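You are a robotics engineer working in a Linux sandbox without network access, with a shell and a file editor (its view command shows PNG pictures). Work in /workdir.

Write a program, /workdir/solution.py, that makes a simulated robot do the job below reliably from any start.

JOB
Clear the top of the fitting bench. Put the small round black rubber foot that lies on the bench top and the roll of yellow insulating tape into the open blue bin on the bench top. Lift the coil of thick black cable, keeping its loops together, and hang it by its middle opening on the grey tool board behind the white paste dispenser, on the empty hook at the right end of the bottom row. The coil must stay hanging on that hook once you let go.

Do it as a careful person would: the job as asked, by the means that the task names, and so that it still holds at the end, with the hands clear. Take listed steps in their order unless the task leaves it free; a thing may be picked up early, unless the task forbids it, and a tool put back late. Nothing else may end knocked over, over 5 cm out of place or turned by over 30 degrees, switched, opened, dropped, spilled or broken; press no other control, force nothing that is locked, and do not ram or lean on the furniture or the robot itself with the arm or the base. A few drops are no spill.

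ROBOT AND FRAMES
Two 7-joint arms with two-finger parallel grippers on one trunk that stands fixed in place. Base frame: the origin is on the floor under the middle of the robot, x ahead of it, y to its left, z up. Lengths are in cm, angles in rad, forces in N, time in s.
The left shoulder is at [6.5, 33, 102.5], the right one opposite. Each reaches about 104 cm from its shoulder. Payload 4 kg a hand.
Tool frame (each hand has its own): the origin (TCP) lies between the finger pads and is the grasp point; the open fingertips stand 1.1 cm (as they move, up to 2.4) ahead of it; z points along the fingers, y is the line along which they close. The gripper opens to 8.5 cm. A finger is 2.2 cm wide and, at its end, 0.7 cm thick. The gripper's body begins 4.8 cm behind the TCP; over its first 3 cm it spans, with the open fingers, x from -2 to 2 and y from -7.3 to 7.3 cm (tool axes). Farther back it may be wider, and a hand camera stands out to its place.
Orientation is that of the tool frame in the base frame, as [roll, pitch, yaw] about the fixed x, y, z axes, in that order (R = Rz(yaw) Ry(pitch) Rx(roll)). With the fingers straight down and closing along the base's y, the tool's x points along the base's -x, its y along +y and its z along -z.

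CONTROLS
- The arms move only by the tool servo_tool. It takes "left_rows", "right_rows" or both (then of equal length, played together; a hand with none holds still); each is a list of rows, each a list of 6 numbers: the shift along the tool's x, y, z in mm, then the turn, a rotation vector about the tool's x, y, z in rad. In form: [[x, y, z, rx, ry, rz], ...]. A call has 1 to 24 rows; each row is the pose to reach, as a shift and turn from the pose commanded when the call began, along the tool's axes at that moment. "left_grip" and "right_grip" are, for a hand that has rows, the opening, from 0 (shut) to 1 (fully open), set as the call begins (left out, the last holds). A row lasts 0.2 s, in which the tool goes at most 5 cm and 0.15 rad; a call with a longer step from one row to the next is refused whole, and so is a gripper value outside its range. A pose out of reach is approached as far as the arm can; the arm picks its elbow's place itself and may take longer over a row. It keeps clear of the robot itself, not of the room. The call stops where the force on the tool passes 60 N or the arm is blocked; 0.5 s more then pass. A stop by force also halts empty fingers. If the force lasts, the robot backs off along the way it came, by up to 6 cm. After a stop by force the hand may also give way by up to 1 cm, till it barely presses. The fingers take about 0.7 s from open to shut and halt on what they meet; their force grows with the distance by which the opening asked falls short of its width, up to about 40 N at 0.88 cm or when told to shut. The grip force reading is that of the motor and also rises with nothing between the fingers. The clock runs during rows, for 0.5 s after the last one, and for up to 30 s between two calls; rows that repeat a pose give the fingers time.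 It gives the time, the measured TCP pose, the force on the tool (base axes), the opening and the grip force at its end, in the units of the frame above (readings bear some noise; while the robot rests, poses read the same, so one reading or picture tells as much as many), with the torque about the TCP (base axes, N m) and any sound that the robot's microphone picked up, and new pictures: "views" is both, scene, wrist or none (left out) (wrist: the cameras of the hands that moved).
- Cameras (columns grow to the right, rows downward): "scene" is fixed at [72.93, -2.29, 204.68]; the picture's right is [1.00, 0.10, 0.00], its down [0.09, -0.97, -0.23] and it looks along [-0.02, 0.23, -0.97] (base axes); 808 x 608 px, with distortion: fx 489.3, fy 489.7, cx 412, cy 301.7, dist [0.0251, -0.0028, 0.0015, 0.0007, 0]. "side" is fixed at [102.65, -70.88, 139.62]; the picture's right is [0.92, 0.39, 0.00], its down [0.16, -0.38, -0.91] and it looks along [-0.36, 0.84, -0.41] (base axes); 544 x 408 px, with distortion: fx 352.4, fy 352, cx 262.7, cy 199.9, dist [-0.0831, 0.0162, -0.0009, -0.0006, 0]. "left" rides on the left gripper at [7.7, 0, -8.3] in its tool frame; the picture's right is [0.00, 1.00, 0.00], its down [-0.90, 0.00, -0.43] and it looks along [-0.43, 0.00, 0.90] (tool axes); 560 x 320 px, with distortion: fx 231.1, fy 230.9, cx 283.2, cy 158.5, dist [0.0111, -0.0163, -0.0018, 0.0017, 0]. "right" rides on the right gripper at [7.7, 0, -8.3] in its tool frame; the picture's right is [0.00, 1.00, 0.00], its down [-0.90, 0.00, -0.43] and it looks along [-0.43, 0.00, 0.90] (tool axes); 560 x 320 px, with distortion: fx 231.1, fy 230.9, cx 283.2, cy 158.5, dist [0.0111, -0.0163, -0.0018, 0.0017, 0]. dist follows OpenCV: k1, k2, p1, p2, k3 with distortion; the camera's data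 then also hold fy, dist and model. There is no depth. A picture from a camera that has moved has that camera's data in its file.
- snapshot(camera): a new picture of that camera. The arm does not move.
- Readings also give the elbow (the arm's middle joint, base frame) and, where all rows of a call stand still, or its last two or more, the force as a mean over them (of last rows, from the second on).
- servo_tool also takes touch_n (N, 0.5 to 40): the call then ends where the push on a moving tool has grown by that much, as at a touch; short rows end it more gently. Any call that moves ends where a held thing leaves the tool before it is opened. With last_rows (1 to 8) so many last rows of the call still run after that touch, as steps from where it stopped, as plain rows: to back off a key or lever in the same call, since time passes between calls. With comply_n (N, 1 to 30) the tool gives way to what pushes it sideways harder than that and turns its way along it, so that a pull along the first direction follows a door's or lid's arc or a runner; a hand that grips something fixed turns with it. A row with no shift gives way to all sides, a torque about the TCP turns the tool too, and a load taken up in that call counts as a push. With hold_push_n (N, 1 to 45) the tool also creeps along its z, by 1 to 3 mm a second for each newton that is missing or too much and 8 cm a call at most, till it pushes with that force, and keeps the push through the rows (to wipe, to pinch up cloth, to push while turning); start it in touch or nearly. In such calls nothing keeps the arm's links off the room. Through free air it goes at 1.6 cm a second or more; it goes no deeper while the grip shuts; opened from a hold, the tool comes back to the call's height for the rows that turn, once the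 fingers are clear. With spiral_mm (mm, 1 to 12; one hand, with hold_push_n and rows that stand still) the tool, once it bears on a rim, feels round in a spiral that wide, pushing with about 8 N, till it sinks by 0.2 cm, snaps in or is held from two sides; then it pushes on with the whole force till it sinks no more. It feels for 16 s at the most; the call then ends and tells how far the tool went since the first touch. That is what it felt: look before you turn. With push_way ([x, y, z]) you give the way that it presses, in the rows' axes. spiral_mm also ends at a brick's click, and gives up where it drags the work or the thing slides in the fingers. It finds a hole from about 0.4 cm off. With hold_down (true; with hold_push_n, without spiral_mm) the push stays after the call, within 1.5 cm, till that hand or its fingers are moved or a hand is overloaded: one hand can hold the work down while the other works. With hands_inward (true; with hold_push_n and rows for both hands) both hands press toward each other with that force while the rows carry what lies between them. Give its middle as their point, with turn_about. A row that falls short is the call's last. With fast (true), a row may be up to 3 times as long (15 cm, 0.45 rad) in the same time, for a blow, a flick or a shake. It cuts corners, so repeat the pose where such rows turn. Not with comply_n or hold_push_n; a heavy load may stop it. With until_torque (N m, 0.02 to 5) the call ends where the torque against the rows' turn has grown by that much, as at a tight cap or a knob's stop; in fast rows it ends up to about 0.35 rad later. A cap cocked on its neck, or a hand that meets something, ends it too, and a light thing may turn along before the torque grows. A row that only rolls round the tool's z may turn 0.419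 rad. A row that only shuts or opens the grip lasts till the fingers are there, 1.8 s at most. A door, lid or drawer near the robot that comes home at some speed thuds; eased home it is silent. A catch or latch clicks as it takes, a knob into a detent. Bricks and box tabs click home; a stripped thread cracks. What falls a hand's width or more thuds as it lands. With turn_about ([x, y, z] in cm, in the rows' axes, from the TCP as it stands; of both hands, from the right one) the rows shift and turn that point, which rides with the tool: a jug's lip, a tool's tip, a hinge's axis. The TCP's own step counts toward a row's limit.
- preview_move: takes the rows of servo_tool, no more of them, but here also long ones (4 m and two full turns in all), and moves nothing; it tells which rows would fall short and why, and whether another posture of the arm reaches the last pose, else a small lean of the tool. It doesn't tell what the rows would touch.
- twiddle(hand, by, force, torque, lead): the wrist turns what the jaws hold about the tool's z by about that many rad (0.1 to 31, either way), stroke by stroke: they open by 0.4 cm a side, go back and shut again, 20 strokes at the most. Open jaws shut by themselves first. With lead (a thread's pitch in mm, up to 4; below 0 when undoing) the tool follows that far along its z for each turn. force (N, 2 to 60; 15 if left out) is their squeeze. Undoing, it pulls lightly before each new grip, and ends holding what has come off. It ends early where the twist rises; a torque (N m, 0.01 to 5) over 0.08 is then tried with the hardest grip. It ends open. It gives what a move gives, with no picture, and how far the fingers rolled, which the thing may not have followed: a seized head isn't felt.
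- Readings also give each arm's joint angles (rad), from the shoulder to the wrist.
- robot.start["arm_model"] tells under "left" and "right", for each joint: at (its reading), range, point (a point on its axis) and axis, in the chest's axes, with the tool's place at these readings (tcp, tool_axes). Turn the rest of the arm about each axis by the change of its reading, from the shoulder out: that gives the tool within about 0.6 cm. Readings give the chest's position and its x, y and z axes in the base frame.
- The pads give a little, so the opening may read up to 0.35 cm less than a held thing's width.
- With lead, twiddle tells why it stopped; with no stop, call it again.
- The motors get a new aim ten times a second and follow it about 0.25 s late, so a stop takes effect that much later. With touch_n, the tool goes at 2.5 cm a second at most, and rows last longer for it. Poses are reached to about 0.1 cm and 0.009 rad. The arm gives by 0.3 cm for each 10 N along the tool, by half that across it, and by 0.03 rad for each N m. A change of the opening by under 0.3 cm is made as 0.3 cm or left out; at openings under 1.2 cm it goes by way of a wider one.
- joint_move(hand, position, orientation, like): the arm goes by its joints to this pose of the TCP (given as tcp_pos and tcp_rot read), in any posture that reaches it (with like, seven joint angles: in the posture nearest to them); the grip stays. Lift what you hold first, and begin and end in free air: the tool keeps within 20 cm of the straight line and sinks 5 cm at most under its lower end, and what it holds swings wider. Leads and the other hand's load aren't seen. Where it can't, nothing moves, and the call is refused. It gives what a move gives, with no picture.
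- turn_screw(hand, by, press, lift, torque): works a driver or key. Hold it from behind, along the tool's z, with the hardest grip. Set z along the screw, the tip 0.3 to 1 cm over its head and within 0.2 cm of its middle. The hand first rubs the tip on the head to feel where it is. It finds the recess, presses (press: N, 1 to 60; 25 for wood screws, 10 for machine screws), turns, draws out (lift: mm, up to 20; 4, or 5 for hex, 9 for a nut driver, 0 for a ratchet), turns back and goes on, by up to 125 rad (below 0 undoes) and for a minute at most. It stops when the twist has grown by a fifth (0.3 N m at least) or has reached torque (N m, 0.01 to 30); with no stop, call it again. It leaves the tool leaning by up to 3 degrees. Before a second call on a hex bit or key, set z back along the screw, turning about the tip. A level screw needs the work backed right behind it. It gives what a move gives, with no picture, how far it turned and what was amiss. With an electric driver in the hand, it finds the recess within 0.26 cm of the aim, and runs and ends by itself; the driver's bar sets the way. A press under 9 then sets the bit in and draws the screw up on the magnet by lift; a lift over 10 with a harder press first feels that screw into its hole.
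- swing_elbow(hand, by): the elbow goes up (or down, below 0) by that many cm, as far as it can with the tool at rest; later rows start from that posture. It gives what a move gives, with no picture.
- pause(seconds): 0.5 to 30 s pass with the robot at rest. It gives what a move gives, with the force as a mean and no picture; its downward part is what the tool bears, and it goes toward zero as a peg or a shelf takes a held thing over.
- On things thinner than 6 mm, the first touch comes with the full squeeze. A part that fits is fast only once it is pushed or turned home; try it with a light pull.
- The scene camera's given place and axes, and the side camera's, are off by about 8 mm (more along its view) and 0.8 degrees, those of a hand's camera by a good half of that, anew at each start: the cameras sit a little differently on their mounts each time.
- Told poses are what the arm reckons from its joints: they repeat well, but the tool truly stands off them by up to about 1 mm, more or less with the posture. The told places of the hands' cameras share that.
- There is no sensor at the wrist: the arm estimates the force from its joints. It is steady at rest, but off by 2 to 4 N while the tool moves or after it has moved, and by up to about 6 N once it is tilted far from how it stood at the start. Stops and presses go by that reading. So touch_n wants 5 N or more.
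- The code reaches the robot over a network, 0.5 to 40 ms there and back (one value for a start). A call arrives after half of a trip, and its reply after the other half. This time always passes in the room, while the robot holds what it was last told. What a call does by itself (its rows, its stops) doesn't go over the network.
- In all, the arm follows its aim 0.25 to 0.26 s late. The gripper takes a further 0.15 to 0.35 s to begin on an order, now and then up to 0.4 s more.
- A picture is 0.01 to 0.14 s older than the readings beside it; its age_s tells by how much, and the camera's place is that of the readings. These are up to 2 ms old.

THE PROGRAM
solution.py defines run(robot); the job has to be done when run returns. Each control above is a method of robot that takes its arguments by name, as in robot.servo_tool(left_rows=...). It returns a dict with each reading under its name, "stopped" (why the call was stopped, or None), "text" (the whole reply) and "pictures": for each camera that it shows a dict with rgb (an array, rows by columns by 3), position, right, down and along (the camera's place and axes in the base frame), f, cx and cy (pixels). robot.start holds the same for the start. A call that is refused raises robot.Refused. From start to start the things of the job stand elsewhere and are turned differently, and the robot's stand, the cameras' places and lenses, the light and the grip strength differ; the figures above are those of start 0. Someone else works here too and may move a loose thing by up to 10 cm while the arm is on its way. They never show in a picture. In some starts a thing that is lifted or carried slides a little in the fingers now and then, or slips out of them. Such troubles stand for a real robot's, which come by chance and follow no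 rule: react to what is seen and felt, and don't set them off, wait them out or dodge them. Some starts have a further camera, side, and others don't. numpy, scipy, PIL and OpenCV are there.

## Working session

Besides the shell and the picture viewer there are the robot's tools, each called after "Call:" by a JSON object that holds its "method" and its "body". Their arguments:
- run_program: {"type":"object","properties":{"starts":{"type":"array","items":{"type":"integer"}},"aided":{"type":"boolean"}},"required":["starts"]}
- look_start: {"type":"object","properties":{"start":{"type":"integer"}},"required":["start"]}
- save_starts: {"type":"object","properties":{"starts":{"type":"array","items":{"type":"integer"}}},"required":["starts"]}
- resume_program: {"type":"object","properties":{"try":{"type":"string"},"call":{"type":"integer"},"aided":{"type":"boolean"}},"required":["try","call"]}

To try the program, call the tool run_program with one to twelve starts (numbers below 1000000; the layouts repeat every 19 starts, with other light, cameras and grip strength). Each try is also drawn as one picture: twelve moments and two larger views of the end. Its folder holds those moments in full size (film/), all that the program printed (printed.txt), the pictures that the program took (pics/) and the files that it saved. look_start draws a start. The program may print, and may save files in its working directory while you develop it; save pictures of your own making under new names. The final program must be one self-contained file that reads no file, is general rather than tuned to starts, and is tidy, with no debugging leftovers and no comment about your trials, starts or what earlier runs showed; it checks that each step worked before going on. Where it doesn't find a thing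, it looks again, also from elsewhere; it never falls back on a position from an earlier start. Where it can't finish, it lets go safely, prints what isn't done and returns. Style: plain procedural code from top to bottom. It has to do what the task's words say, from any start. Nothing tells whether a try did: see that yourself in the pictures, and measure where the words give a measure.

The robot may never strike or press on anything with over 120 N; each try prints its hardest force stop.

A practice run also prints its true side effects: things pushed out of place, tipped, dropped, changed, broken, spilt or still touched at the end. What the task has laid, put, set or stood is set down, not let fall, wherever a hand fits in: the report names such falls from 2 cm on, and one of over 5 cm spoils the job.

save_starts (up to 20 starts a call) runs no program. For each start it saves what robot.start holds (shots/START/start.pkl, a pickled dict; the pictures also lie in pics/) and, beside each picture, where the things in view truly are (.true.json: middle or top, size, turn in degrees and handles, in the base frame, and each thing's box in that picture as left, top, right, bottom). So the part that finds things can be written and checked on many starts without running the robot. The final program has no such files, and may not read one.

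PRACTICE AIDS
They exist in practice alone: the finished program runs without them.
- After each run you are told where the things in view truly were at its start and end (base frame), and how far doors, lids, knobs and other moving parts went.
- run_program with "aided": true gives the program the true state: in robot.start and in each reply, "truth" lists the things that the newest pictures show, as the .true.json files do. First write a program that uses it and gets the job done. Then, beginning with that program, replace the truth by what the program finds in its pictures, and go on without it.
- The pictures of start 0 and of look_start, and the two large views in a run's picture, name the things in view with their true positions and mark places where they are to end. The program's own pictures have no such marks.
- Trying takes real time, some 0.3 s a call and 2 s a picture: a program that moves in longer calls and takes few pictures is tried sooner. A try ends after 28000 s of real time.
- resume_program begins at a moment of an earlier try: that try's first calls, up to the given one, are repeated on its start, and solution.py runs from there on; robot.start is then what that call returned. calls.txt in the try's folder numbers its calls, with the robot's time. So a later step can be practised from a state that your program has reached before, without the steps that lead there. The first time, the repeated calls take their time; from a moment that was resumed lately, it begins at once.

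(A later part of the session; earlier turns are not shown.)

```bash
cd /workdir && sed -n 1,420p solution.py
```

```text
"""Clear the fitting bench: foot and tape into the bin, the cable coil onto its hook.

Lengths are in cm and angles in degrees. Places are given in the bench's frame:
from the robot's origin, x runs to the right along the front edge, y into the
bench and z up. The right hand takes the foot and the tape, the left the coil.
"""
import itertools

import cv2
import numpy as np
from scipy.optimize import minimize
from scipy.spatial.transform import Rotation

X, Y, Z = np.eye(3)
BENCH_TOP = 78.0
BIN_HALF = np.array([11.5, 8.2])        # half length and width of the rim
BIN_FLOOR, BIN_DEPTH = 79.6, 7.1
COIL_AXES = np.array([10.4, 8.7])       # half axes of the bundle's centre line
COIL_LEAN = 4                           # of the fingers, inward, when they take the coil's rim
COIL_OPENING = 6.6
COIL_HOLD = 0.45 * Z                    # the bundle's centre between the fingers, in the tool's frame
LONGEST_REACH = 72.6                    # from the shoulder to the wrist
ATTEMPTS = 15

# colour, height of the outline over the bench, half size of its masks, least score of a find
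THINGS = {
    "foot": dict(colour="black", height=0.8, span=3, sure=0.42, radius=1.6),
    "tape": dict(colour="yellow", height=1.7, span=5, sure=0.55, radius=3.1),
    "coil": dict(colour="black", height=2.0, span=18, sure=0.42),
    "bin": dict(colour="blue", height=8.4, span=16, sure=0.5),
}

# joint angles near which the long moves end
OVER_BENCH = {"left": [0.7, 0.7, 0.6, 1.3, 0.0, 1.3, 0.0], "right": [0.6, 0.5, 0.0, 1.2, 0.0, 1.0, 0.0]}
AT_BOARD = [0.55, 0.75, 1.1, 1.6, 0.2, -0.1, 0.7]
ELBOW_ASIDE = [0.45, 0.7, 1.1, 1.3, -0.6, 0.7, 1.5]     # eases the shoulder of a loaded arm at full stretch

# axes, front, back: the bench's frame and edges; left, right, pictures: the newest readings and pictures;
# places: where things were last seen; trail: the way a load has come; tried: grasps that found no hold
state = {}


class Setback(Exception):
    """An attempt has gone wrong, and may be made again."""


class Trouble(Exception):
    """A part of the job cannot be done."""


# ---------------------------------------------------------------- geometry

def turn(axis, angle):
    return Rotation.from_rotvec(np.radians(angle) * axis).as_matrix()


def frame(z, x):
    """Tool axes with the fingers along z and the camera toward x."""
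    return np.column_stack([x, np.cross(z, x), z])


def leaning(azimuth, lean):
    """Fingers down, leaning by lean toward an azimuth that counts from y toward x."""
    return turn(Z, -azimuth) @ turn(X, lean) @ frame(-Z, Y)


def fingertip(width):
    """How far the fingertips stand ahead of the TCP at this opening."""
    return np.interp(width, [0, 3, 6.2, 8.5], [2.4, 2.3, 1.8, 1.1])


def hand_sections(width):
    """Cuts through the hand from the tips back: tool z, and half sizes in x and y."""
    tip, inside = fingertip(width), width / 2
    return np.array([[tip, 1.1, inside + 0.8], [tip - 3.5, 1.1, inside + 1.3], [tip - 5, 1.9, inside + 3.1],
                     [-8.7, 2.4, max(inside + 2.5, 6.3)], [-11, 3.75, 4.5], [-16, 4.6, 4.6]])


def hand_points(width):
    """Points on the hand's outer skin, in its tool frame."""
    cuts = hand_sections(width)[::-1]
    z = np.arange(fingertip(width), -16, -0.6)
    x, y = np.interp(z, cuts[:, 0], cuts[:, 1]), np.interp(z, cuts[:, 0], cuts[:, 2])
    return np.vstack([np.column_stack([side * a * x, side * b * y, z]) for side in (1, -1)
                      for a, b in ((1, 0), (1, 0.5), (0.6, 1), (-0.6, 1), (-1, 0.5))])


def wrist_distance(hand, pos, rot):
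    """Distance from the shoulder to the wrist with the TCP at this pose."""
    shoulder = state["axes"].T @ [6.0, 33.0 if hand == "left" else -33.0, 102.5]
    return np.linalg.norm(pos - 31 * rot[:, 2] - shoulder)


def failures_near(pos, rot):
    """How many grasps have failed with the hand's body about where it is at this pose."""
    return sum(np.linalg.norm(pos - 10 * rot[:, 2] - (place - 10 * axes[:, 2])) < 3.5 for place, axes in state["tried"])


def pinch_offset(name, rot):
    """From the middle of a small thing's underside to the TCP that holds it."""
    tip = fingertip(2 * THINGS[name]["radius"])
    lowest = (rot @ [-1.1, 0, tip])[2]
    return -(rot @ [-0.7, 0, tip]) * [1, 1, 0] + (0.3 - lowest) * Z


def facing_board(dip, yaw):
    """The left hand's axes with the fingers toward the board, one over the other, dipping below level."""
    return turn(Z, -yaw) @ turn(X, 90 - dip) @ frame(-Z, X)


def holding_coil(slope, yaw):
    """The hand's axes when it holds the coil by its near rim, sloping back from upright."""
    return facing_board(slope - COIL_LEAN, yaw)


def coil_rim(angle):
    """Point of the bundle's centre line at this angle from the long axis, and the way outward."""
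    way = turn(Z, angle) @ X
    point = way / np.linalg.norm(way[:2] / COIL_AXES)
    outward = np.append(point[:2] / COIL_AXES ** 2, 0)
    return point, outward / np.linalg.norm(outward)


# ---------------------------------------------------------------- pictures

def project(picture, points):
    """Columns and rows at which the points appear; far outside where they cannot."""
    offset = points - picture["position"]
    depth = np.maximum(offset @ picture["along"], 1e-3)
    u, v = offset @ picture["right"] / depth, offset @ picture["down"] / depth
    k1, k2, p1, p2, k3 = picture.get("dist", np.zeros(5))
    r2 = u * u + v * v
    gain = 1 + r2 * (k1 + r2 * (k2 + r2 * k3))
    column = picture["cx"] + picture["f"] * (u * gain + 2 * p1 * u * v + p2 * (r2 + 2 * u * u))
    row = picture["cy"] + picture.get("fy", picture["f"]) * (v * gain + p1 * (r2 + 2 * v * v) + 2 * p2 * u * v)
    return np.where((r2 < 2.5)[..., None], np.stack([column, row], -1), -1e3).astype(np.float32)


def colour_map(picture, colour):
    """How much each pixel has of the colour, from 0 to 1."""
    rgb = cv2.GaussianBlur(picture["rgb"].astype(np.float32), (0, 0), 0.6) + 4
    red, green, blue = np.moveaxis(rgb, -1, 0)
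    if colour == "black":
        value = rgb.max(axis=2)
        dark = np.log(0.8 * np.percentile(value, 70) / value) / 0.6
        amount = np.minimum(dark, (1.85 - value / rgb.min(axis=2)) / 0.4)
    elif colour == "green":
        amount = (green / np.maximum(red, blue) - 1.1) / 0.15
    elif colour == "yellow":
        amount = (np.minimum(red, 1.15 * green) / blue - 1.3) / 0.5
    elif colour == "blue":
        amount = (blue / np.maximum(red, 0.7 * green) - 1.45) / 0.5
    else:
        amount = (red / np.maximum(green, blue) - 1.4) / 0.5
    return np.clip(amount, 0, 1).astype(np.float32)


def plane_grid(centre, half, scale, axes=(X, Y)):
    """Points of a plane round centre, scale of them to the cm."""
    u, v = np.meshgrid(*(np.arange(-round(h * scale), round(h * scale) + 1) / scale
                         for h in np.broadcast_to(half, 2)))
    return centre + u[..., None] * axes[0] + v[..., None] * axes[1]


def flatten(picture, layer, grid):
    """The layer's values at the grid's points, and which points are in plain view."""
    pixels = project(picture, grid)
    return (cv2.remap(layer, pixels, None, cv2.INTER_LINEAR),
            cv2.remap(picture["clear"], pixels, None, cv2.INTER_NEAREST))


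def mean_under(values, seen, mask):
    """Mean of the seen values under the mask at each place, and the share that is seen."""
    kernel = (mask / mask.sum()).astype(np.float32)
    share = cv2.filter2D(seen, -1, kernel, borderType=cv2.BORDER_CONSTANT)
    total = cv2.filter2D(values * seen, -1, kernel, borderType=cv2.BORDER_CONSTANT)
    return total / np.maximum(share, 0.05), share


def outline(name, yaw, scale, eye):
    """Masks of a thing's body and of the band round it, as seen from eye (which counts from the thing)."""
    grid = plane_grid(np.zeros(3), THINGS[name]["span"], scale) @ turn(Z, yaw)
    u, v, _ = np.moveaxis(grid, -1, 0)
    r = np.hypot(u, v)
    if name == "foot":
        return r < 1.45, (r > 1.8) & (r < 2.8)
    if name == "tape":
        return (r > 2.1) & (r < 3.1), (r < 1.0) | (r > 3.35) & (r < 4.35)
    if name == "coil":
        outward = grid[..., :2] / COIL_AXES ** 2 + 1e-9
        steep = np.linalg.norm(outward, axis=2)
        size = np.hypot(u / COIL_AXES[0], v / COIL_AXES[1]) + 1e-9
        sight = grid - eye @ turn(Z, yaw)
        slant = np.hypot(1, (sight[..., :2] * outward).sum(axis=2) / steep / eye[2])
        off = np.abs(size - 1) * size / steep / slant
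        return (off < 1.9) & (r > 3), (off > 2.0) & (off < 3.4)
    off = np.maximum(np.abs(u) - BIN_HALF[0], np.abs(v) - BIN_HALF[1])
    return (off < 0) & (off > -2.5), (off > 0) & (off < 2)


def best_match(picture, layers, name, centre, half, scale, yaws, axes):
    """Score, place and yaw of the best fit of a thing's outline in a plane.

    The first layer counts for it within the outline, the second against it round the outline.
    """
    span = THINGS[name]["span"]
    grid = plane_grid(centre, np.add(half, span), scale, axes)
    inside, outside = (flatten(picture, layer, grid) for layer in layers)
    inner = np.s_[round(span * scale):-round(span * scale)]
    eye = np.array([*axes, np.cross(*axes)]) @ (picture["position"] - centre)
    best = (-1.0, centre, 0.0)
    for yaw in yaws:
        body_mask, band_mask = outline(name, yaw, scale, eye)
        body, body_seen = mean_under(*inside, body_mask)
        band, band_seen = mean_under(*outside, band_mask)
        score = np.where(np.minimum(body_seen, band_seen) > 0.45, body - band, -1)[inner, inner]
        peak = np.unravel_index(np.argmax(score), score.shape)
        if score[peak] > best[0]:
            best = (float(score[peak]), grid[inner, inner][peak], yaw)
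    return best


def find(picture, name, centre, half, axes=(X, Y), yaws=range(-90, 90, 10), proof=1.0):
    """Place and yaw of a thing within half of centre, in the plane of the axes; or None.

    A thing that lies just where it is expected needs less proof.
    """
    thing = THINGS[name]
    layer = colour_map(picture, thing["colour"])
    # the tape's hole is dark and round too
    layers = (layer, 2 * layer + colour_map(picture, "yellow") if name == "foot" else layer)
    small = thing["span"] < 8
    _, place, yaw = best_match(picture, layers, name, centre, half, 4 if small else 1.5, [0] if small else yaws, axes)
    yaws = [0] if small else yaw + np.arange(-8, 9, 2)
    score, place, yaw = best_match(picture, layers, name, place, 1, 12 if small else 4, yaws, axes)
    if np.linalg.norm(place - centre) < 1:
        proof = min(proof, 0.65)
    return dict(place=place, yaw=yaw, score=score) if score > proof * thing["sure"] else None


def find_bench(picture):
    """Heading of the bench's front edge, and its distance and the back edge's from the robot; or None."""
    grid = plane_grid(np.array([70.0, 0.0, BENCH_TOP]), 110, 2)
    green, _ = flatten(picture, colour_map(picture, "green"), grid)
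    mask = cv2.morphologyEx((green > 0.5).astype(np.uint8), cv2.MORPH_OPEN, np.ones((5, 5), np.uint8))
    top = grid[mask > 0]
    if len(top) < 4000:
        return None
    best = (0,)
    for heading in np.arange(-90, 90, 0.25):
        depth = top[::3] @ turn(Z, heading) @ Y
        front, back = np.percentile(depth, [0.3, 99.7])
        best = max(best, (1 / (back - front), heading, front, back))
    _, heading, front, back = best
    return (heading, front, back) if front + back > 0 else (heading + 180, -back, -front)


def mask_fingers(picture, hand):
    """Mark what the fingers hide in their camera's picture."""
    tip, inside = fingertip(hand["width"]), hand["width"] / 2
    finger = ((tip + 0.15, 1.25, -0.15, 0.95), (tip - 4.2, 1.25, -0.15, 1.5))
    linkage = ((tip - 3.8, 1.8, 0.0, 1.9), (tip - 5.8, 1.8, -1.2, 4.0))
    for side, part in itertools.product((1, -1), (finger, linkage)):
        corners = np.array([[sign * x, side * (inside + y), z] for z, x, *ys in part for y in ys for sign in (1, -1)])
        pixels = project(picture, hand["pos"] + corners @ hand["rot"].T)
        cv2.fillConvexPoly(picture["clear"], cv2.convexHull(pixels[pixels[:, 0] > -1e3].astype(np.int32)), 0)


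def room_gauge(picture, name, found):
    """A function that tells how far points stay from what stands round a thing; below 0 where they meet it.

    A patch that is not bench counts as about as high as it is wide.
    """
    scale, half = 4, 30
    grid = plane_grid(found["place"], half, scale)
    layer = np.max([colour_map(picture, colour) for colour in ("black", "blue", "yellow", "red")], axis=0)
    values, seen = flatten(picture, layer, grid)
    own = outline(name, found["yaw"], scale, picture["position"] - found["place"])[0].astype(np.uint8)
    own = cv2.dilate(np.pad(own, (len(grid) - len(own)) // 2), disc(1.6 * scale))
    own[np.linalg.norm(grid - found["place"], axis=2) < THINGS[name].get("radius", 0)] = 1
    plug = flatten(picture, colour_map(picture, "red"), grid)[0] > 0.6
    taken = (values * seen > 0.6) & (own == 0) & (grid[..., 1] > state["front"] + 1.5) | plug
    gaps = []
    for width, height in ((0.3, 1.0), (1.4, 4.5), (6.0, 9.6)):
        patches = cv2.morphologyEx(taken.astype(np.uint8), cv2.MORPH_OPEN, disc(width * scale))
        outside, inside = (cv2.distanceTransform(mask, cv2.DIST_L2, 5) for mask in (1 - patches, patches))
        gaps.append(((outside - inside) / scale, BENCH_TOP + height))

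    def room(points):
        column, row = np.clip((points - grid[0, 0])[:, :2] * scale + 0.5, 0, len(grid) - 1).astype(int).T
        return min(np.maximum(gap[row, column], points[:, 2] - top).min() for gap, top in gaps)
    return room


def disc(size):
    return cv2.getStructuringElement(cv2.MORPH_ELLIPSE, (int(size) | 1,) * 2)


def find_hook(picture, centre, half, proof=1.0):
    """The lowest hook at the board's right end: where its bright plate shows in the upright plane through centre."""
    scale = 5
    grid = plane_grid(centre, np.add(half, 6), scale, (X, Z))
    grey, seen = flatten(picture, cv2.cvtColor(picture["rgb"], cv2.COLOR_RGB2GRAY), grid)
    shine = grey / np.maximum(cv2.medianBlur(grey, 8 * scale + 1), 20).astype(np.float32)
    u, _, v = np.abs(np.moveaxis(plane_grid(np.zeros(3), 6, scale, (X, Z)), -1, 0))
    off = np.maximum(u - 1.8, v - 1.4)
    bright = np.clip((shine - 1.1) / 0.25, 0, 1)
    plate, plate_seen = mean_under(bright, seen, off < 0)
    band, band_seen = mean_under(bright, seen, (off > 0.2) & (off < 2.5))
    score = np.where((plate_seen > 0.9) & (band_seen > 0.9), plate - 2 * band, 0)

    # the board is told from the wall by its holes, which lie on every side of a hook
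    dents = cv2.morphologyEx(grey, cv2.MORPH_BLACKHAT, disc(2 * scale)) / np.maximum(grey, 20)
    holes = np.clip(dents / 0.15 - 0.5, 0, 1).astype(np.float32)
    sides = [mean_under(holes, seen, np.roll(off < 0, int(4.2 * scale) * sign, axis))[0]
             for axis in (0, 1) for sign in (1, -1)]
    score[np.sort(sides, axis=0)[1] < 0.02] = 0
    inner = np.s_[6 * scale:-6 * scale]
    peaks = ((score > 0.38 * proof) & (score == cv2.dilate(score, disc(6 * scale))))[inner, inner]
    places = grid[inner, inner][peaks]
    if not len(places):
        return None
    places = places[places[:, 0] > places[:, 0].max() - 8]
    return places[np.argmin(places[:, 2])]


def ring_gauge(picture):
    """A function that tells, for a coil's middle and axes, how well it fits the picture's black.

    It gives the black that the bundle explains less the rest that it covers, and
    how much blacker the bundle is than the band beside it.
    """
    rows, columns = np.mgrid[3:picture["rgb"].shape[0]:7, 3:picture["rgb"].shape[1]:7]
    rows, columns = (index[picture["clear"][rows, columns] > 0] for index in (rows, columns))
    black = np.minimum(1.6 * np.maximum(colour_map(picture, "black"), colour_map(picture, "red")), 1)[rows, columns]
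    rays = (picture["along"] + np.outer(columns - picture["cx"], picture["right"]) / picture["f"]
            + np.outer(rows - picture["cy"], picture["down"]) / picture["f"])
    slant = np.linalg.norm(rays, axis=1)
    rays, weight = rays / slant[:, None], slant ** -1.5
    rim = np.array([coil_rim(angle)[0] for angle in range(0, 360, 8)])

    def gauge(middle, axes):
        points = middle + rim @ axes.T - picture["position"]
        off = np.sqrt(np.maximum((points ** 2).sum(axis=1) - np.maximum(rays @ points.T, 0) ** 2, 0).min(axis=1))
        body = np.clip((2.5 - off) / 0.6, 0, 1)
        band = np.clip((1.25 - np.abs(off - 4.25)) / 0.6, 0, 1)
        return (weight * (2 * black - 1)) @ body, black @ body / (body.sum() + 1) - black @ band / (band.sum() + 1)
    return gauge


# ---------------------------------------------------------------- moves

def take_in(reply):
    """Keep a reply's readings and pictures in the bench's frame; return why it stopped."""
    to_bench = state["axes"].T
    for hand in ("left", "right"):
        if hand + "_tcp_pos" in reply:
            rot = Rotation.from_euler("xyz", reply[hand + "_tcp_rot"]).as_matrix()
            state[hand] = dict(pos=to_bench @ reply[hand + "_tcp_pos"], rot=to_bench @ rot,
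                               force=to_bench @ reply[hand + "_ft_force"], width=reply[hand + "_width"])
    for camera, picture in reply.get("pictures", {}).items():
        picture = {**picture, **{key: to_bench @ picture[key] for key in ("position", "right", "down", "along")}}
        picture["clear"] = np.ones(picture["rgb"].shape[:2], np.float32)
        if camera in ("left", "right"):
            mask_fingers(picture, state[camera])
        state["pictures"][camera] = picture
    return reply.get("stopped")


def look(robot, camera):
    take_in(robot.snapshot(camera=camera))
    return state["pictures"][camera]


def drive(robot, hand, pos, rot, step=3.0, spin=5.0, opening=None, pivot=np.zeros(3), **options):
    """Go to a pose by step cm and spin degrees a row; return why the arm stopped early, if it did.

    The pivot, a point in the tool's frame, goes straight.
    """
    if opening is not None:
        options[hand + "_grip"] = min(opening / 8.5, 1.0)
    for _ in range(8):
        now = state[hand]
        travel = now["rot"].T @ (pos + rot @ pivot - now["pos"]) - pivot
        twist = Rotation.from_matrix(now["rot"].T @ rot).as_rotvec()
        count = int(max(np.linalg.norm(travel) / step, np.degrees(np.linalg.norm(twist)) / spin)) + 1
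        rows = []
        for part in np.minimum(np.arange(1, min(count + 1, 24) + 1) / count, 1):
            swerve = Rotation.from_rotvec(part * twist).apply(pivot) - pivot
            rows.append([*(10 * (part * travel - swerve)), *(part * twist)])
        stopped = take_in(robot.servo_tool(**{hand + "_rows": rows}, **options))
        if stopped or count <= 24:
            return stopped
    return "it makes no headway"


def check_pose(hand, pos, rot, stopped):
    """Make sure that a move has ended where it should, and with any load still in the hand."""
    if state["trail"] and (not holds(hand) or "left the tool" in (stopped or "")):
        raise Setback("it has slipped out of the fingers")
    turned = Rotation.from_matrix(state[hand]["rot"].T @ rot).magnitude()
    if stopped or np.linalg.norm(state[hand]["pos"] - pos) > 3 or turned > 0.15:
        raise Setback(f"the {hand} hand did not get where it should: {stopped or 'out of reach'}")


def move(robot, hand, pos, rot=None, **options):
    """Go straight to a pose through free air."""
    rot = state[hand]["rot"] if rot is None else rot
    check_pose(hand, pos, rot, drive(robot, hand, pos, rot, **options))


def shift(robot, hand, by, **options):
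    move(robot, hand, state[hand]["pos"] + by, **options)


def feel(robot, hand, by, force, step=0.25):
    """Creep on till the push has grown by force; tell whether it has."""
    return bool(drive(robot, hand, state[hand]["pos"] + by, state[hand]["rot"], step=step, touch_n=force))
```

```bash
cd /workdir && sed -n 420,890p solution.py
```

```text
def swing(robot, hand, pos, rot, posture):
    """Go to a pose by the joints, ending near a posture; or straight, where the joints find no way."""
    try:
        stopped = take_in(robot.joint_move(hand=hand, position=list(state["axes"] @ pos), like=posture,
                                           orientation=list(Rotation.from_matrix(state["axes"] @ rot).as_euler("xyz"))))
    except robot.Refused:
        stopped = drive(robot, hand, pos, rot)
    check_pose(hand, pos, rot, stopped)


def set_opening(robot, hand, opening):
    """Open or shut the fingers, and wait for them."""
    take_in(robot.servo_tool(**{hand + "_rows": [[0] * 6] * 5, hand + "_grip": min(opening / 8.5, 1.0)}))


def holds(hand):
    """Whether the fingers are shut on what they have taken."""
    return bool(state["trail"]) and state[hand]["width"] > 0.4 * state["trail"][0]["width"]


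def carry(robot, hand, pos, rot=None, posture=None, **options):
    """Move with a load, and note the way for going back."""
    if posture:
        swing(robot, hand, pos, rot, posture)
    else:
        move(robot, hand, pos, rot, **options)
    state["trail"].append(state[hand])


def let_go(robot, hand):
    """Take any load back the way it came, set it down and open the hand."""
    if state["trail"]:
        taken = state["trail"][0]
        for pose in state["trail"][:0:-1]:
            if holds(hand):
                drive(robot, hand, pose["pos"], pose["rot"], step=2)
        if holds(hand):
            drive(robot, hand, taken["pos"], taken["rot"], step=0.5, touch_n=15 if hand == "left" else 8)
        if holds(hand) or state[hand]["pos"][2] < 90:
            set_opening(robot, hand, taken["width"] + 1.6)
    state["trail"] = []


def withdraw(robot, hand):
    """Bring an empty hand up from the bench, and back from the board."""
    pos, rot = state[hand]["pos"], state[hand]["rot"]
    if rot[2, 2] > -0.55 and pos[1] > state["front"] + 22:
        drive(robot, hand, np.array([pos[0] + 3, state["front"] + 18, max(pos[2], 104)]), rot, step=2)
    elif pos[2] < 96:
        drive(robot, hand, np.array([pos[0], pos[1], 98]), rot, step=2)


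def park(robot, hand):
    """Take a hand out of the way of the other and of the scene camera."""
    withdraw(robot, hand)
    if hand == "left":
        swing(robot, hand, np.array([-10, state["front"] - 2, 122]), leaning(0, 10), OVER_BENCH[hand])
    else:
        swing(robot, hand, np.array([55, state["front"] - 25, 118]), leaning(0, 30), OVER_BENCH[hand])


# ---------------------------------------------------------------- searching

def view_from_above(robot, hand, place):
    """A picture of the hand's camera from high above a place, or from as near as the arm gets."""
    withdraw(robot, hand)
    rot = leaning(0, 12) if hand == "left" else leaning(10, 28)
    pos = np.array([place[0] + 1, max(place[1], state["front"] + 3) - 7, 106.0 if hand == "left" else 101.0])
    while wrist_distance(hand, pos, rot) > 71 and pos[1] > 30:
        pos -= [0.5, 1, 0]
    if state[hand]["width"] < 8:
        set_opening(robot, hand, 8.5)
    if np.linalg.norm(pos - state[hand]["pos"]) > 2 or np.trace(state[hand]["rot"].T @ rot) < 2.99:
        swing(robot, hand, pos, rot, OVER_BENCH[hand])
    return look(robot, hand)


def find_on_bench(picture, name, place=None, half=None, **options):
    """Find a thing that lies on the bench: near a place, or else anywhere before the robot."""
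    if place is None:
        depth = 44 if name != "coil" else state["back"] - state["front"]
        place, half = (35, state["front"] - 1 + depth / 2), (60, depth / 2)
        options["proof"] = 0.65
    return find(picture, name, np.array([place[0], place[1], BENCH_TOP + THINGS[name]["height"]]), half, **options)


def places_to_look(robot, hand, name):
    """Where a thing was last seen, where the scene camera sees it, and then all along the bench."""
    if name in state["places"]:
        yield state["places"][name]
        park(robot, hand)
    seen = find_on_bench(look(robot, "scene"), name)
    if seen:
        yield seen["place"]
    for x in (5, 20) if hand == "left" else (15, 35, 55):
        yield np.array([x, state["front"] + 10])


def search(robot, hand, name):
    """Find a thing, and end with the hand's camera above it."""
    for place in places_to_look(robot, hand, name):
        found = find_on_bench(view_from_above(robot, hand, place), name, place, 16)
        if found and np.linalg.norm(found["place"][:2] - place[:2]) > 5:
            found = find_on_bench(view_from_above(robot, hand, found["place"]), name, found["place"], 6)
        if found:
            state["places"][name] = found["place"]
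            return found
    raise Trouble(f"the {name} is nowhere to be seen")


# ---------------------------------------------------------------- foot and tape

def in_bin(picture, name, box):
    """Where a thing lies in the bin, or None."""
    found = find(picture, name, box["place"] * [1, 1, 0] + (BIN_FLOOR + THINGS[name]["height"]) * Z, 12)
    if found and np.all(np.abs((found["place"] - box["place"]) @ turn(Z, box["yaw"]))[:2] < BIN_HALF - 1):
        return found["place"]
    return None


def plan_drop(name, box, others, leans):
    """Where in the bin to set a thing down, and how to hold the hand, so that it clears the walls and the others.

    The first thing goes to the left, which leaves the middle for the second.
    """
    radius = THINGS[name]["radius"]
    skin = hand_points(2 * radius + 0.8)
    along = turn(Z, box["yaw"])
    floor = box["place"] * [1, 1, 0] + BIN_FLOOR * Z
    spots = list(itertools.product(range(-5, 7), np.arange(-0.5, 6.7 - radius))) if others else [(-4, 0), (-4, 1)]
    best = None
    for azimuth, lean in itertools.product(range(-10, 51, 10), leans):
        rot = leaning(azimuth - box["yaw"], lean)
        offset = pinch_offset(name, rot)
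        for a, b in spots:
            spot = floor + along @ [a, b, 0]
            if wrist_distance("right", spot + offset, rot) > LONGEST_REACH:
                continue
            points = spot + offset + skin @ rot.T
            inside = (points - floor) @ along
            to_walls = np.min(BIN_HALF - 0.7 - np.abs(inside[:, :2]), axis=1)
            room = np.maximum(to_walls, inside[:, 2] - BIN_DEPTH).min()
            merit = min(room, 1.3) - 0.005 * lean - 0.03 * abs(a)
            for other, size in others:
                fingers = np.linalg.norm((points[inside[:, 2] < 2.5] - other)[:, :2], axis=1).min()
                merit -= 2 * max(1.2 + size - min(fingers + 0.5, np.linalg.norm((spot - other)[:2]) - radius), 0)
            if best is None or merit > best["merit"]:
                best = dict(merit=merit, pos=spot + offset, rot=rot, lean=lean, room=room)
    if best is None:
        raise Setback("the bin is out of reach")
    return best


def plan_pinch(name, found, lean):
    """The hand's axes and opening that take a small thing with room round the fingers, and not as has failed."""
    room = room_gauge(state["pictures"]["right"], name, found)
    base = found["place"] * [1, 1, 0] + BENCH_TOP * Z
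    best = None
    for azimuth, play in itertools.product(range(-80, 91, 10), (2.3, 1.5)):
        rot, opening = leaning(azimuth, lean), 2 * THINGS[name]["radius"] + play
        pos = base + pinch_offset(name, rot)
        if 27 < wrist_distance("right", pos, rot) < LONGEST_REACH:
            gap = room(pos + hand_points(opening) @ rot.T)
            merit = min(gap, 1.5) + 2 * min(gap, 0.5) + 0.5 * play - 0.006 * abs(azimuth - 10) - failures_near(pos, rot)
            if best is None or merit > best[0]:
                best = (merit, rot, opening)
    if best is None:
        raise Trouble(f"the {name} is out of reach")
    return best[1:]


def pick_small(robot, name, found, lean):
    """Take the foot or the tape off the bench, keeping an eye on it on the way down."""
    rot, opening = plan_pinch(name, found, lean)
    place = found["place"]
    grasp = place * [1, 1, 0] + BENCH_TOP * Z + pinch_offset(name, rot)
    state["tried"].append((grasp, rot))
    swing(robot, "right", grasp + 16 * Z, rot, OVER_BENCH["right"])
    for height, tolerance in ((8, 2.0), (3, 1.2), (0, 0.7)):
        move(robot, "right", grasp + height * Z, rot, step=2 if height else 0.5, opening=opening, touch_n=8)
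        seen = find_on_bench(look(robot, "right"), name, place, 3)
        if not seen or np.linalg.norm(seen["place"] - place) > tolerance:
            raise Setback(f"the {name} is no longer where it was")
        grasp, place = grasp + seen["place"] - place, seen["place"]
    set_opening(robot, "right", 0)
    state["trail"] = [state["right"]]
    if not 1.0 < state["right"]["width"] < 2 * THINGS[name]["radius"] + 0.6:
        raise Setback(f"the fingers have missed the {name}")
    state["tried"].pop()
    carry(robot, "right", state["right"]["pos"] + 1.5 * Z, step=1)


def drop_in_bin(robot, name, box, others, lean):
    """Carry what the right hand holds into the bin, and set it down on the floor."""
    x, y, _ = state["right"]["pos"]
    carry(robot, "right", np.array([x, max(y, min(y + 4, state["front"] + 7)), 92]), step=2)
    plan = plan_drop(name, box, others, [lean])
    carry(robot, "right", plan["pos"] + [0, -2.5, 11], plan["rot"], step=2.5)
    picture = look(robot, "right")
    picture["clear"] *= colour_map(picture, THINGS[name]["colour"]) < 0.3
    seen = find_on_bench(picture, "bin", box["place"], 10, yaws=[box["yaw"]], proof=0.65)
    if not seen or np.linalg.norm(seen["place"] - box["place"]) > 3:
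        raise Setback("the bin is no longer where it was")
    carry(robot, "right", plan["pos"] + [0, -0.5, 4], step=1.5, touch_n=8)
    carry(robot, "right", plan["pos"] + 1.6 * Z, step=0.5, touch_n=8)
    feel(robot, "right", -(2.9 if plan["room"] > 0.6 else 1.0 + min(plan["room"], 0)) * Z, 5, step=0.15)
    state["trail"] = []
    set_opening(robot, "right", state["right"]["width"] + 1.0)
    move(robot, "right", plan["pos"] + [0, -0.3, 4], step=1)
    move(robot, "right", plan["pos"] + [0, -3, 12], step=2)


def put_in_bin(robot, name):
    """Put the foot or the tape into the bin, until it is seen to lie there."""
    for attempt in range(ATTEMPTS + 1):
        try:
            box = search(robot, "right", "bin")
            content = {thing: in_bin(state["pictures"]["right"], thing, box) for thing in ("foot", "tape")}
            if content[name] is not None:
                return
            if attempt < ATTEMPTS:
                others = [(place, THINGS[thing]["radius"]) for thing, place in content.items() if place is not None]
                lean = plan_drop(name, box, others, range(26, 51, 3))["lean"]
                pick_small(robot, name, search(robot, "right", name), lean)
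                drop_in_bin(robot, name, box, others, lean)
        except Setback as setback:
            print(f"{name}: {setback}")
            let_go(robot, "right")
    raise Trouble(f"the {name} would not go into the bin")


# ---------------------------------------------------------------- the hook

def crossing(lines):
    """The point nearest to all lines, each of which is given by two points."""
    across = [np.eye(3) - np.outer(end - start, end - start) / np.sum((end - start) ** 2) for start, end in lines]
    return np.linalg.solve(sum(across), sum(a @ start for a, (start, _) in zip(across, lines)))


def sight_hook(robot, afar):
    """The middle of the hook's plate, from a view from afar and two from nearer; or None.

    A plate shines when it is seen from below, so the lowest view tells which hook is the lowest.
    """
    rot = facing_board(5, 5)
    swing(robot, "left", afar, rot, AT_BOARD)
    guess = find_hook(look(robot, "left"), np.array([15, state["back"] + 3, 120]), (35, 25))
    if guess is None:
        return None
    move(robot, "left", np.array([guess[0] + 1, guess[1] - 34, BENCH_TOP + 20]), rot)
    low = look(robot, "left")
    lowest = find_hook(low, np.array([guess[0], guess[1], 120]), (6, 25))
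    if lowest is None:
        return None
    move(robot, "left", lowest + [1, -34, -7], rot)
    high = look(robot, "left")
    again = find_hook(high, lowest, (3, 4), proof=0.4)
    move(robot, "left", afar, rot)
    return None if again is None else crossing([(low["position"], lowest), (high["position"], again)])


def survey_hook(robot):
    """Look for the hook from one place after another."""
    set_opening(robot, "left", 8.5)
    for x, z in ((20, 106), (27, 100), (17, 112)):
        withdraw(robot, "left")
        try:
            hook = sight_hook(robot, np.array([x, state["front"] + 15, z]))
            if hook is not None:
                return hook
        except Setback as setback:
            print(f"hook: {setback}")
    raise Trouble("the hook is not to be seen")


# ---------------------------------------------------------------- the coil

def coil_grasp(found, angle):
    """The hand's pose that takes the coil's rim at an angle from its long axis, and which way that rim faces."""
    point, outward = (turn(Z, found["yaw"]) @ vector for vector in coil_rim(angle))
    heading = np.degrees(np.arctan2(outward[1], outward[0]))
    rot = turn(Z, heading) @ turn(Y, COIL_LEAN) @ frame(-Z, Y)
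    return found["place"] + point - rot @ COIL_HOLD, rot, heading


def plan_coil_grasp(found):
    """The pose that takes the coil where the bundle runs evenly and has room, and not where a grasp has failed."""
    room = room_gauge(state["pictures"]["left"], "coil", found)
    best = None
    for end, off in itertools.product((0, 180), (0, 36, -36)):
        pos, rot, heading = coil_grasp(found, end + off)
        if -115 < heading < 70 and 28 < wrist_distance("left", pos, rot) < LONGEST_REACH:
            merit = min(room(pos + hand_points(COIL_OPENING) @ rot.T), 1.5)
            merit -= 0.025 * abs(off) + 0.003 * abs(heading + 30) + failures_near(pos, rot)
            if best is None or merit > best[0]:
                best = (merit, pos, rot)
    if best is None:
        raise Trouble("the coil is out of reach")
    return best[1:]


def bundle_offset(picture, middle, axes, rim, across):
    """How far the bundle shows beside its expected point rim, along across; None where it is not there."""
    patch = np.zeros_like(picture["clear"])
    size = 5 * picture["f"] / np.linalg.norm(rim - picture["position"])
    cv2.circle(patch, project(picture, rim).astype(int).tolist(), int(size), 1, -1)
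    gauge = ring_gauge({**picture, "clear": picture["clear"] * patch})
    offset = max(np.arange(-2.5, 2.6, 0.1), key=lambda by: gauge(middle + by * across, axes)[0])
    return offset if ring_gauge(picture)(middle + offset * across, axes)[1] > 0.42 else None


def pick_coil(robot, found):
    """Take the whole bundle at the rim and lift the coil level; return its middle and axes in the tool's frame."""
    pos, rot = plan_coil_grasp(found)
    middle, axes = found["place"] - pos, turn(Z, found["yaw"])
    state["tried"].append((pos, rot))
    swing(robot, "left", pos - 16 * rot[:, 2], rot, OVER_BENCH["left"])
    for back, tolerance in ((9, 2.2), (4.5, 1.2), (0, 1.0)):
        stopped = drive(robot, "left", pos - back * rot[:, 2], rot, step=2 if back else 0.5,
                        opening=COIL_OPENING, touch_n=10)
        if stopped and np.linalg.norm(pos - state["left"]["pos"]) > 0.8:
            raise Setback("the fingers do not get down beside the bundle")
        offset = bundle_offset(look(robot, "left"), pos + middle, axes, pos + rot @ COIL_HOLD, rot[:, 1])
        if offset is None or abs(offset) > tolerance:
            raise Setback("it is no longer where it was")
        if back:
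            pos = pos + offset * rot[:, 1] * [1, 1, 0]

    # the first squeeze draws the coil square to the fingers, the second has their whole depth
    set_opening(robot, "left", 0)
    set_opening(robot, "left", state["left"]["width"] + 0.9)
    set_opening(robot, "left", 0)
    state["trail"] = [state["left"]]
    if not 2.9 < state["left"]["width"] < 4.2:
        raise Setback("the fingers have no firm hold of the whole bundle")
    state["tried"].pop()
    carry(robot, "left", state["left"]["pos"] + 10 * Z, step=1, touch_n=30)
    return rot.T @ middle, rot.T @ axes


def coil_in_hand(robot, middle, axes):
    """See how the coil has settled in the fingers: where its far rim is in the tool's frame."""
    gauge, hand = ring_gauge(look(robot, "left")), state["left"]

    def pose(change):
        twist = turn(X, 6 * change[0]) @ turn(axes[:, 2], 6 * change[1]) @ turn(Y, 6 * change[2])
        return COIL_HOLD + twist @ (middle - COIL_HOLD) + [change[3], 0, change[4]], twist @ axes

    def fit(change):
        place, lie = pose(change)
        return gauge(hand["pos"] + hand["rot"] @ place, hand["rot"] @ lie)

    starts = np.array(list(itertools.product(range(-4, 5), range(-2, 3), [0], [0], (-1.5, 0))))
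    size = max(100, *(fit(start)[0] for start in starts))

    def cost(change):
        return change ** 2 @ [0.004, 0.004, 0.015, 0.01, 0.01] - fit(change)[0] / size

    start = min(starts, key=cost)
    change = minimize(cost, start, method="Nelder-Mead",
                      options=dict(initial_simplex=start + 0.7 * np.eye(6, 5), xatol=0.05, fatol=0.002, maxfev=300)).x
    if fit(change)[1] < 0.55 or np.abs(6 * change[:3]).max() > 26:
        raise Setback("it sits badly in the fingers")
    place, lie = pose(change)
    up = np.cross(lie[:, 2], X)
    up *= np.sign(up @ place)
    return place + up / np.linalg.norm((up @ lie)[:2] / COIL_AXES)


def hook_coil(robot, hook, middle, axes):
    """Carry the coil to the board, put its opening over the hook, turn it upright and let go."""
    for y, z, slope, yaw in ((state["front"] + 12, 102, 80, -15), (hook[1] - 40, 110, 60, 0)):
        rot = holding_coil(slope, yaw)
        carry(robot, "left", np.array([hook[0] + 2, y, z]) - rot @ middle, rot, step=2, spin=4, pivot=middle)
    rot = holding_coil(48, 8)
    carry(robot, "left", hook + [0, -25, -1.5] - rot @ middle, rot, posture=ELBOW_ASIDE)
    rot = holding_coil(41, 9)
    for distance in (12, 7):
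        far = coil_in_hand(robot, middle, axes)
        carry(robot, "left", hook + [0, -distance, 6] - rot @ far, rot, step=1, pivot=far, touch_n=12)

    # the far rim goes over the prongs to the board, and down till they bear it
    if not feel(robot, "left", 7.5 * Y, 7):
        raise Setback("it has not met the board")
    drive(robot, "left", state["left"]["pos"] - 0.2 * Y, rot)
    if not feel(robot, "left", -6 * Z, 6) or not holds("left"):
        raise Setback("it has not met the hook")
    rim = state["left"]["pos"] + state["left"]["rot"] @ far
    droop = np.degrees(np.arctan2(far[2], -far[1]))
    rot = holding_coil(min(17, 22 - droop), 3)
    carry(robot, "left", rim + [0, 0.5, 0] - rot @ far, rot, spin=2, pivot=far)
    state["trail"] = []
    set_opening(robot, "left", state["left"]["width"] + 1.4)
    set_opening(robot, "left", 8.0)
    shift(robot, "left", -8 * rot[:, 2], step=1)


def coil_hangs(robot, hook):
    """Whether the coil is seen to hang round the hook."""
    shift(robot, "left", min(hook[1] - 17 - state["left"]["pos"][1], 0) * Y, step=1)
    move(robot, "left", hook + [2, -32, -6], facing_board(5, 8), opening=8.5)
    found = find(look(robot, "left"), "coil", hook + [0, -4.5, -8], 5, axes=(X, Z))
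    return bool(found) and np.linalg.norm((found["place"] - hook + 8 * Z)[::2]) < 4


def seat_coil(robot, hook):
    """Push the hanging coil's top rim well behind the prongs' tips, with the fingers shut."""
    move(robot, "left", hook + [-0.3, -13, 3], facing_board(0, 8), step=2, opening=0)
    feel(robot, "left", 7.8 * Y, 15, step=0.2)


def hang_coil(robot):
    """Hang the coil on the hook, until it is seen to hang there."""
    hook = survey_hook(robot)
    for attempt in range(ATTEMPTS + 1):
        try:
            _, y, z = state["left"]["pos"] - hook
            if y > -25 and z > -24 and coil_hangs(robot, hook):
                seat_coil(robot, hook)
                if coil_hangs(robot, hook):
                    return
            if attempt < ATTEMPTS:
                hook_coil(robot, hook, *pick_coil(robot, search(robot, "left", "coil")))
        except Setback as setback:
            print(f"coil: {setback}")
            let_go(robot, "left")
    raise Trouble("the coil would not hang on the hook")


# ---------------------------------------------------------------- the job

def set_frame(robot):
    """Find the bench's frame in a fixed camera's picture; tell whether it was found."""
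    state.update(axes=np.eye(3), pictures={}, places={}, trail=[], tried=[])
    take_in(robot.start)
    for camera in ("scene", "side", "scene"):
        bench = find_bench(look(robot, camera)) if camera in state["pictures"] else None
        if bench:
            state.update(axes=turn(Z, bench[0]), front=bench[1], back=bench[2])
            take_in(robot.start)
            return True
    return False


def run(robot):
    if not set_frame(robot):
        print("Not done: the bench is not in view, and nothing has been moved.")
        return
    for name in THINGS:
        seen = find_on_bench(state["pictures"]["scene"], name)
        if seen:
            state["places"][name] = seen["place"]

    undone = []
    steps = [("left", park, "left"), ("right", put_in_bin, "foot"), ("right", put_in_bin, "tape"),
             ("right", park, "right"), ("left", hang_coil), ("left", withdraw, "left")]
    for hand, step, *arguments in steps:
        state["tried"] = []
        try:
            step(robot, *arguments)
        except (Setback, Trouble, robot.Refused) as trouble:
            undone.append(str(trouble))
            let_go(robot, hand)
            withdraw(robot, hand)
    print("Not done: " + "; ".join(undone) if undone else "The foot and the tape lie in the bin, and the coil hangs.")
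```

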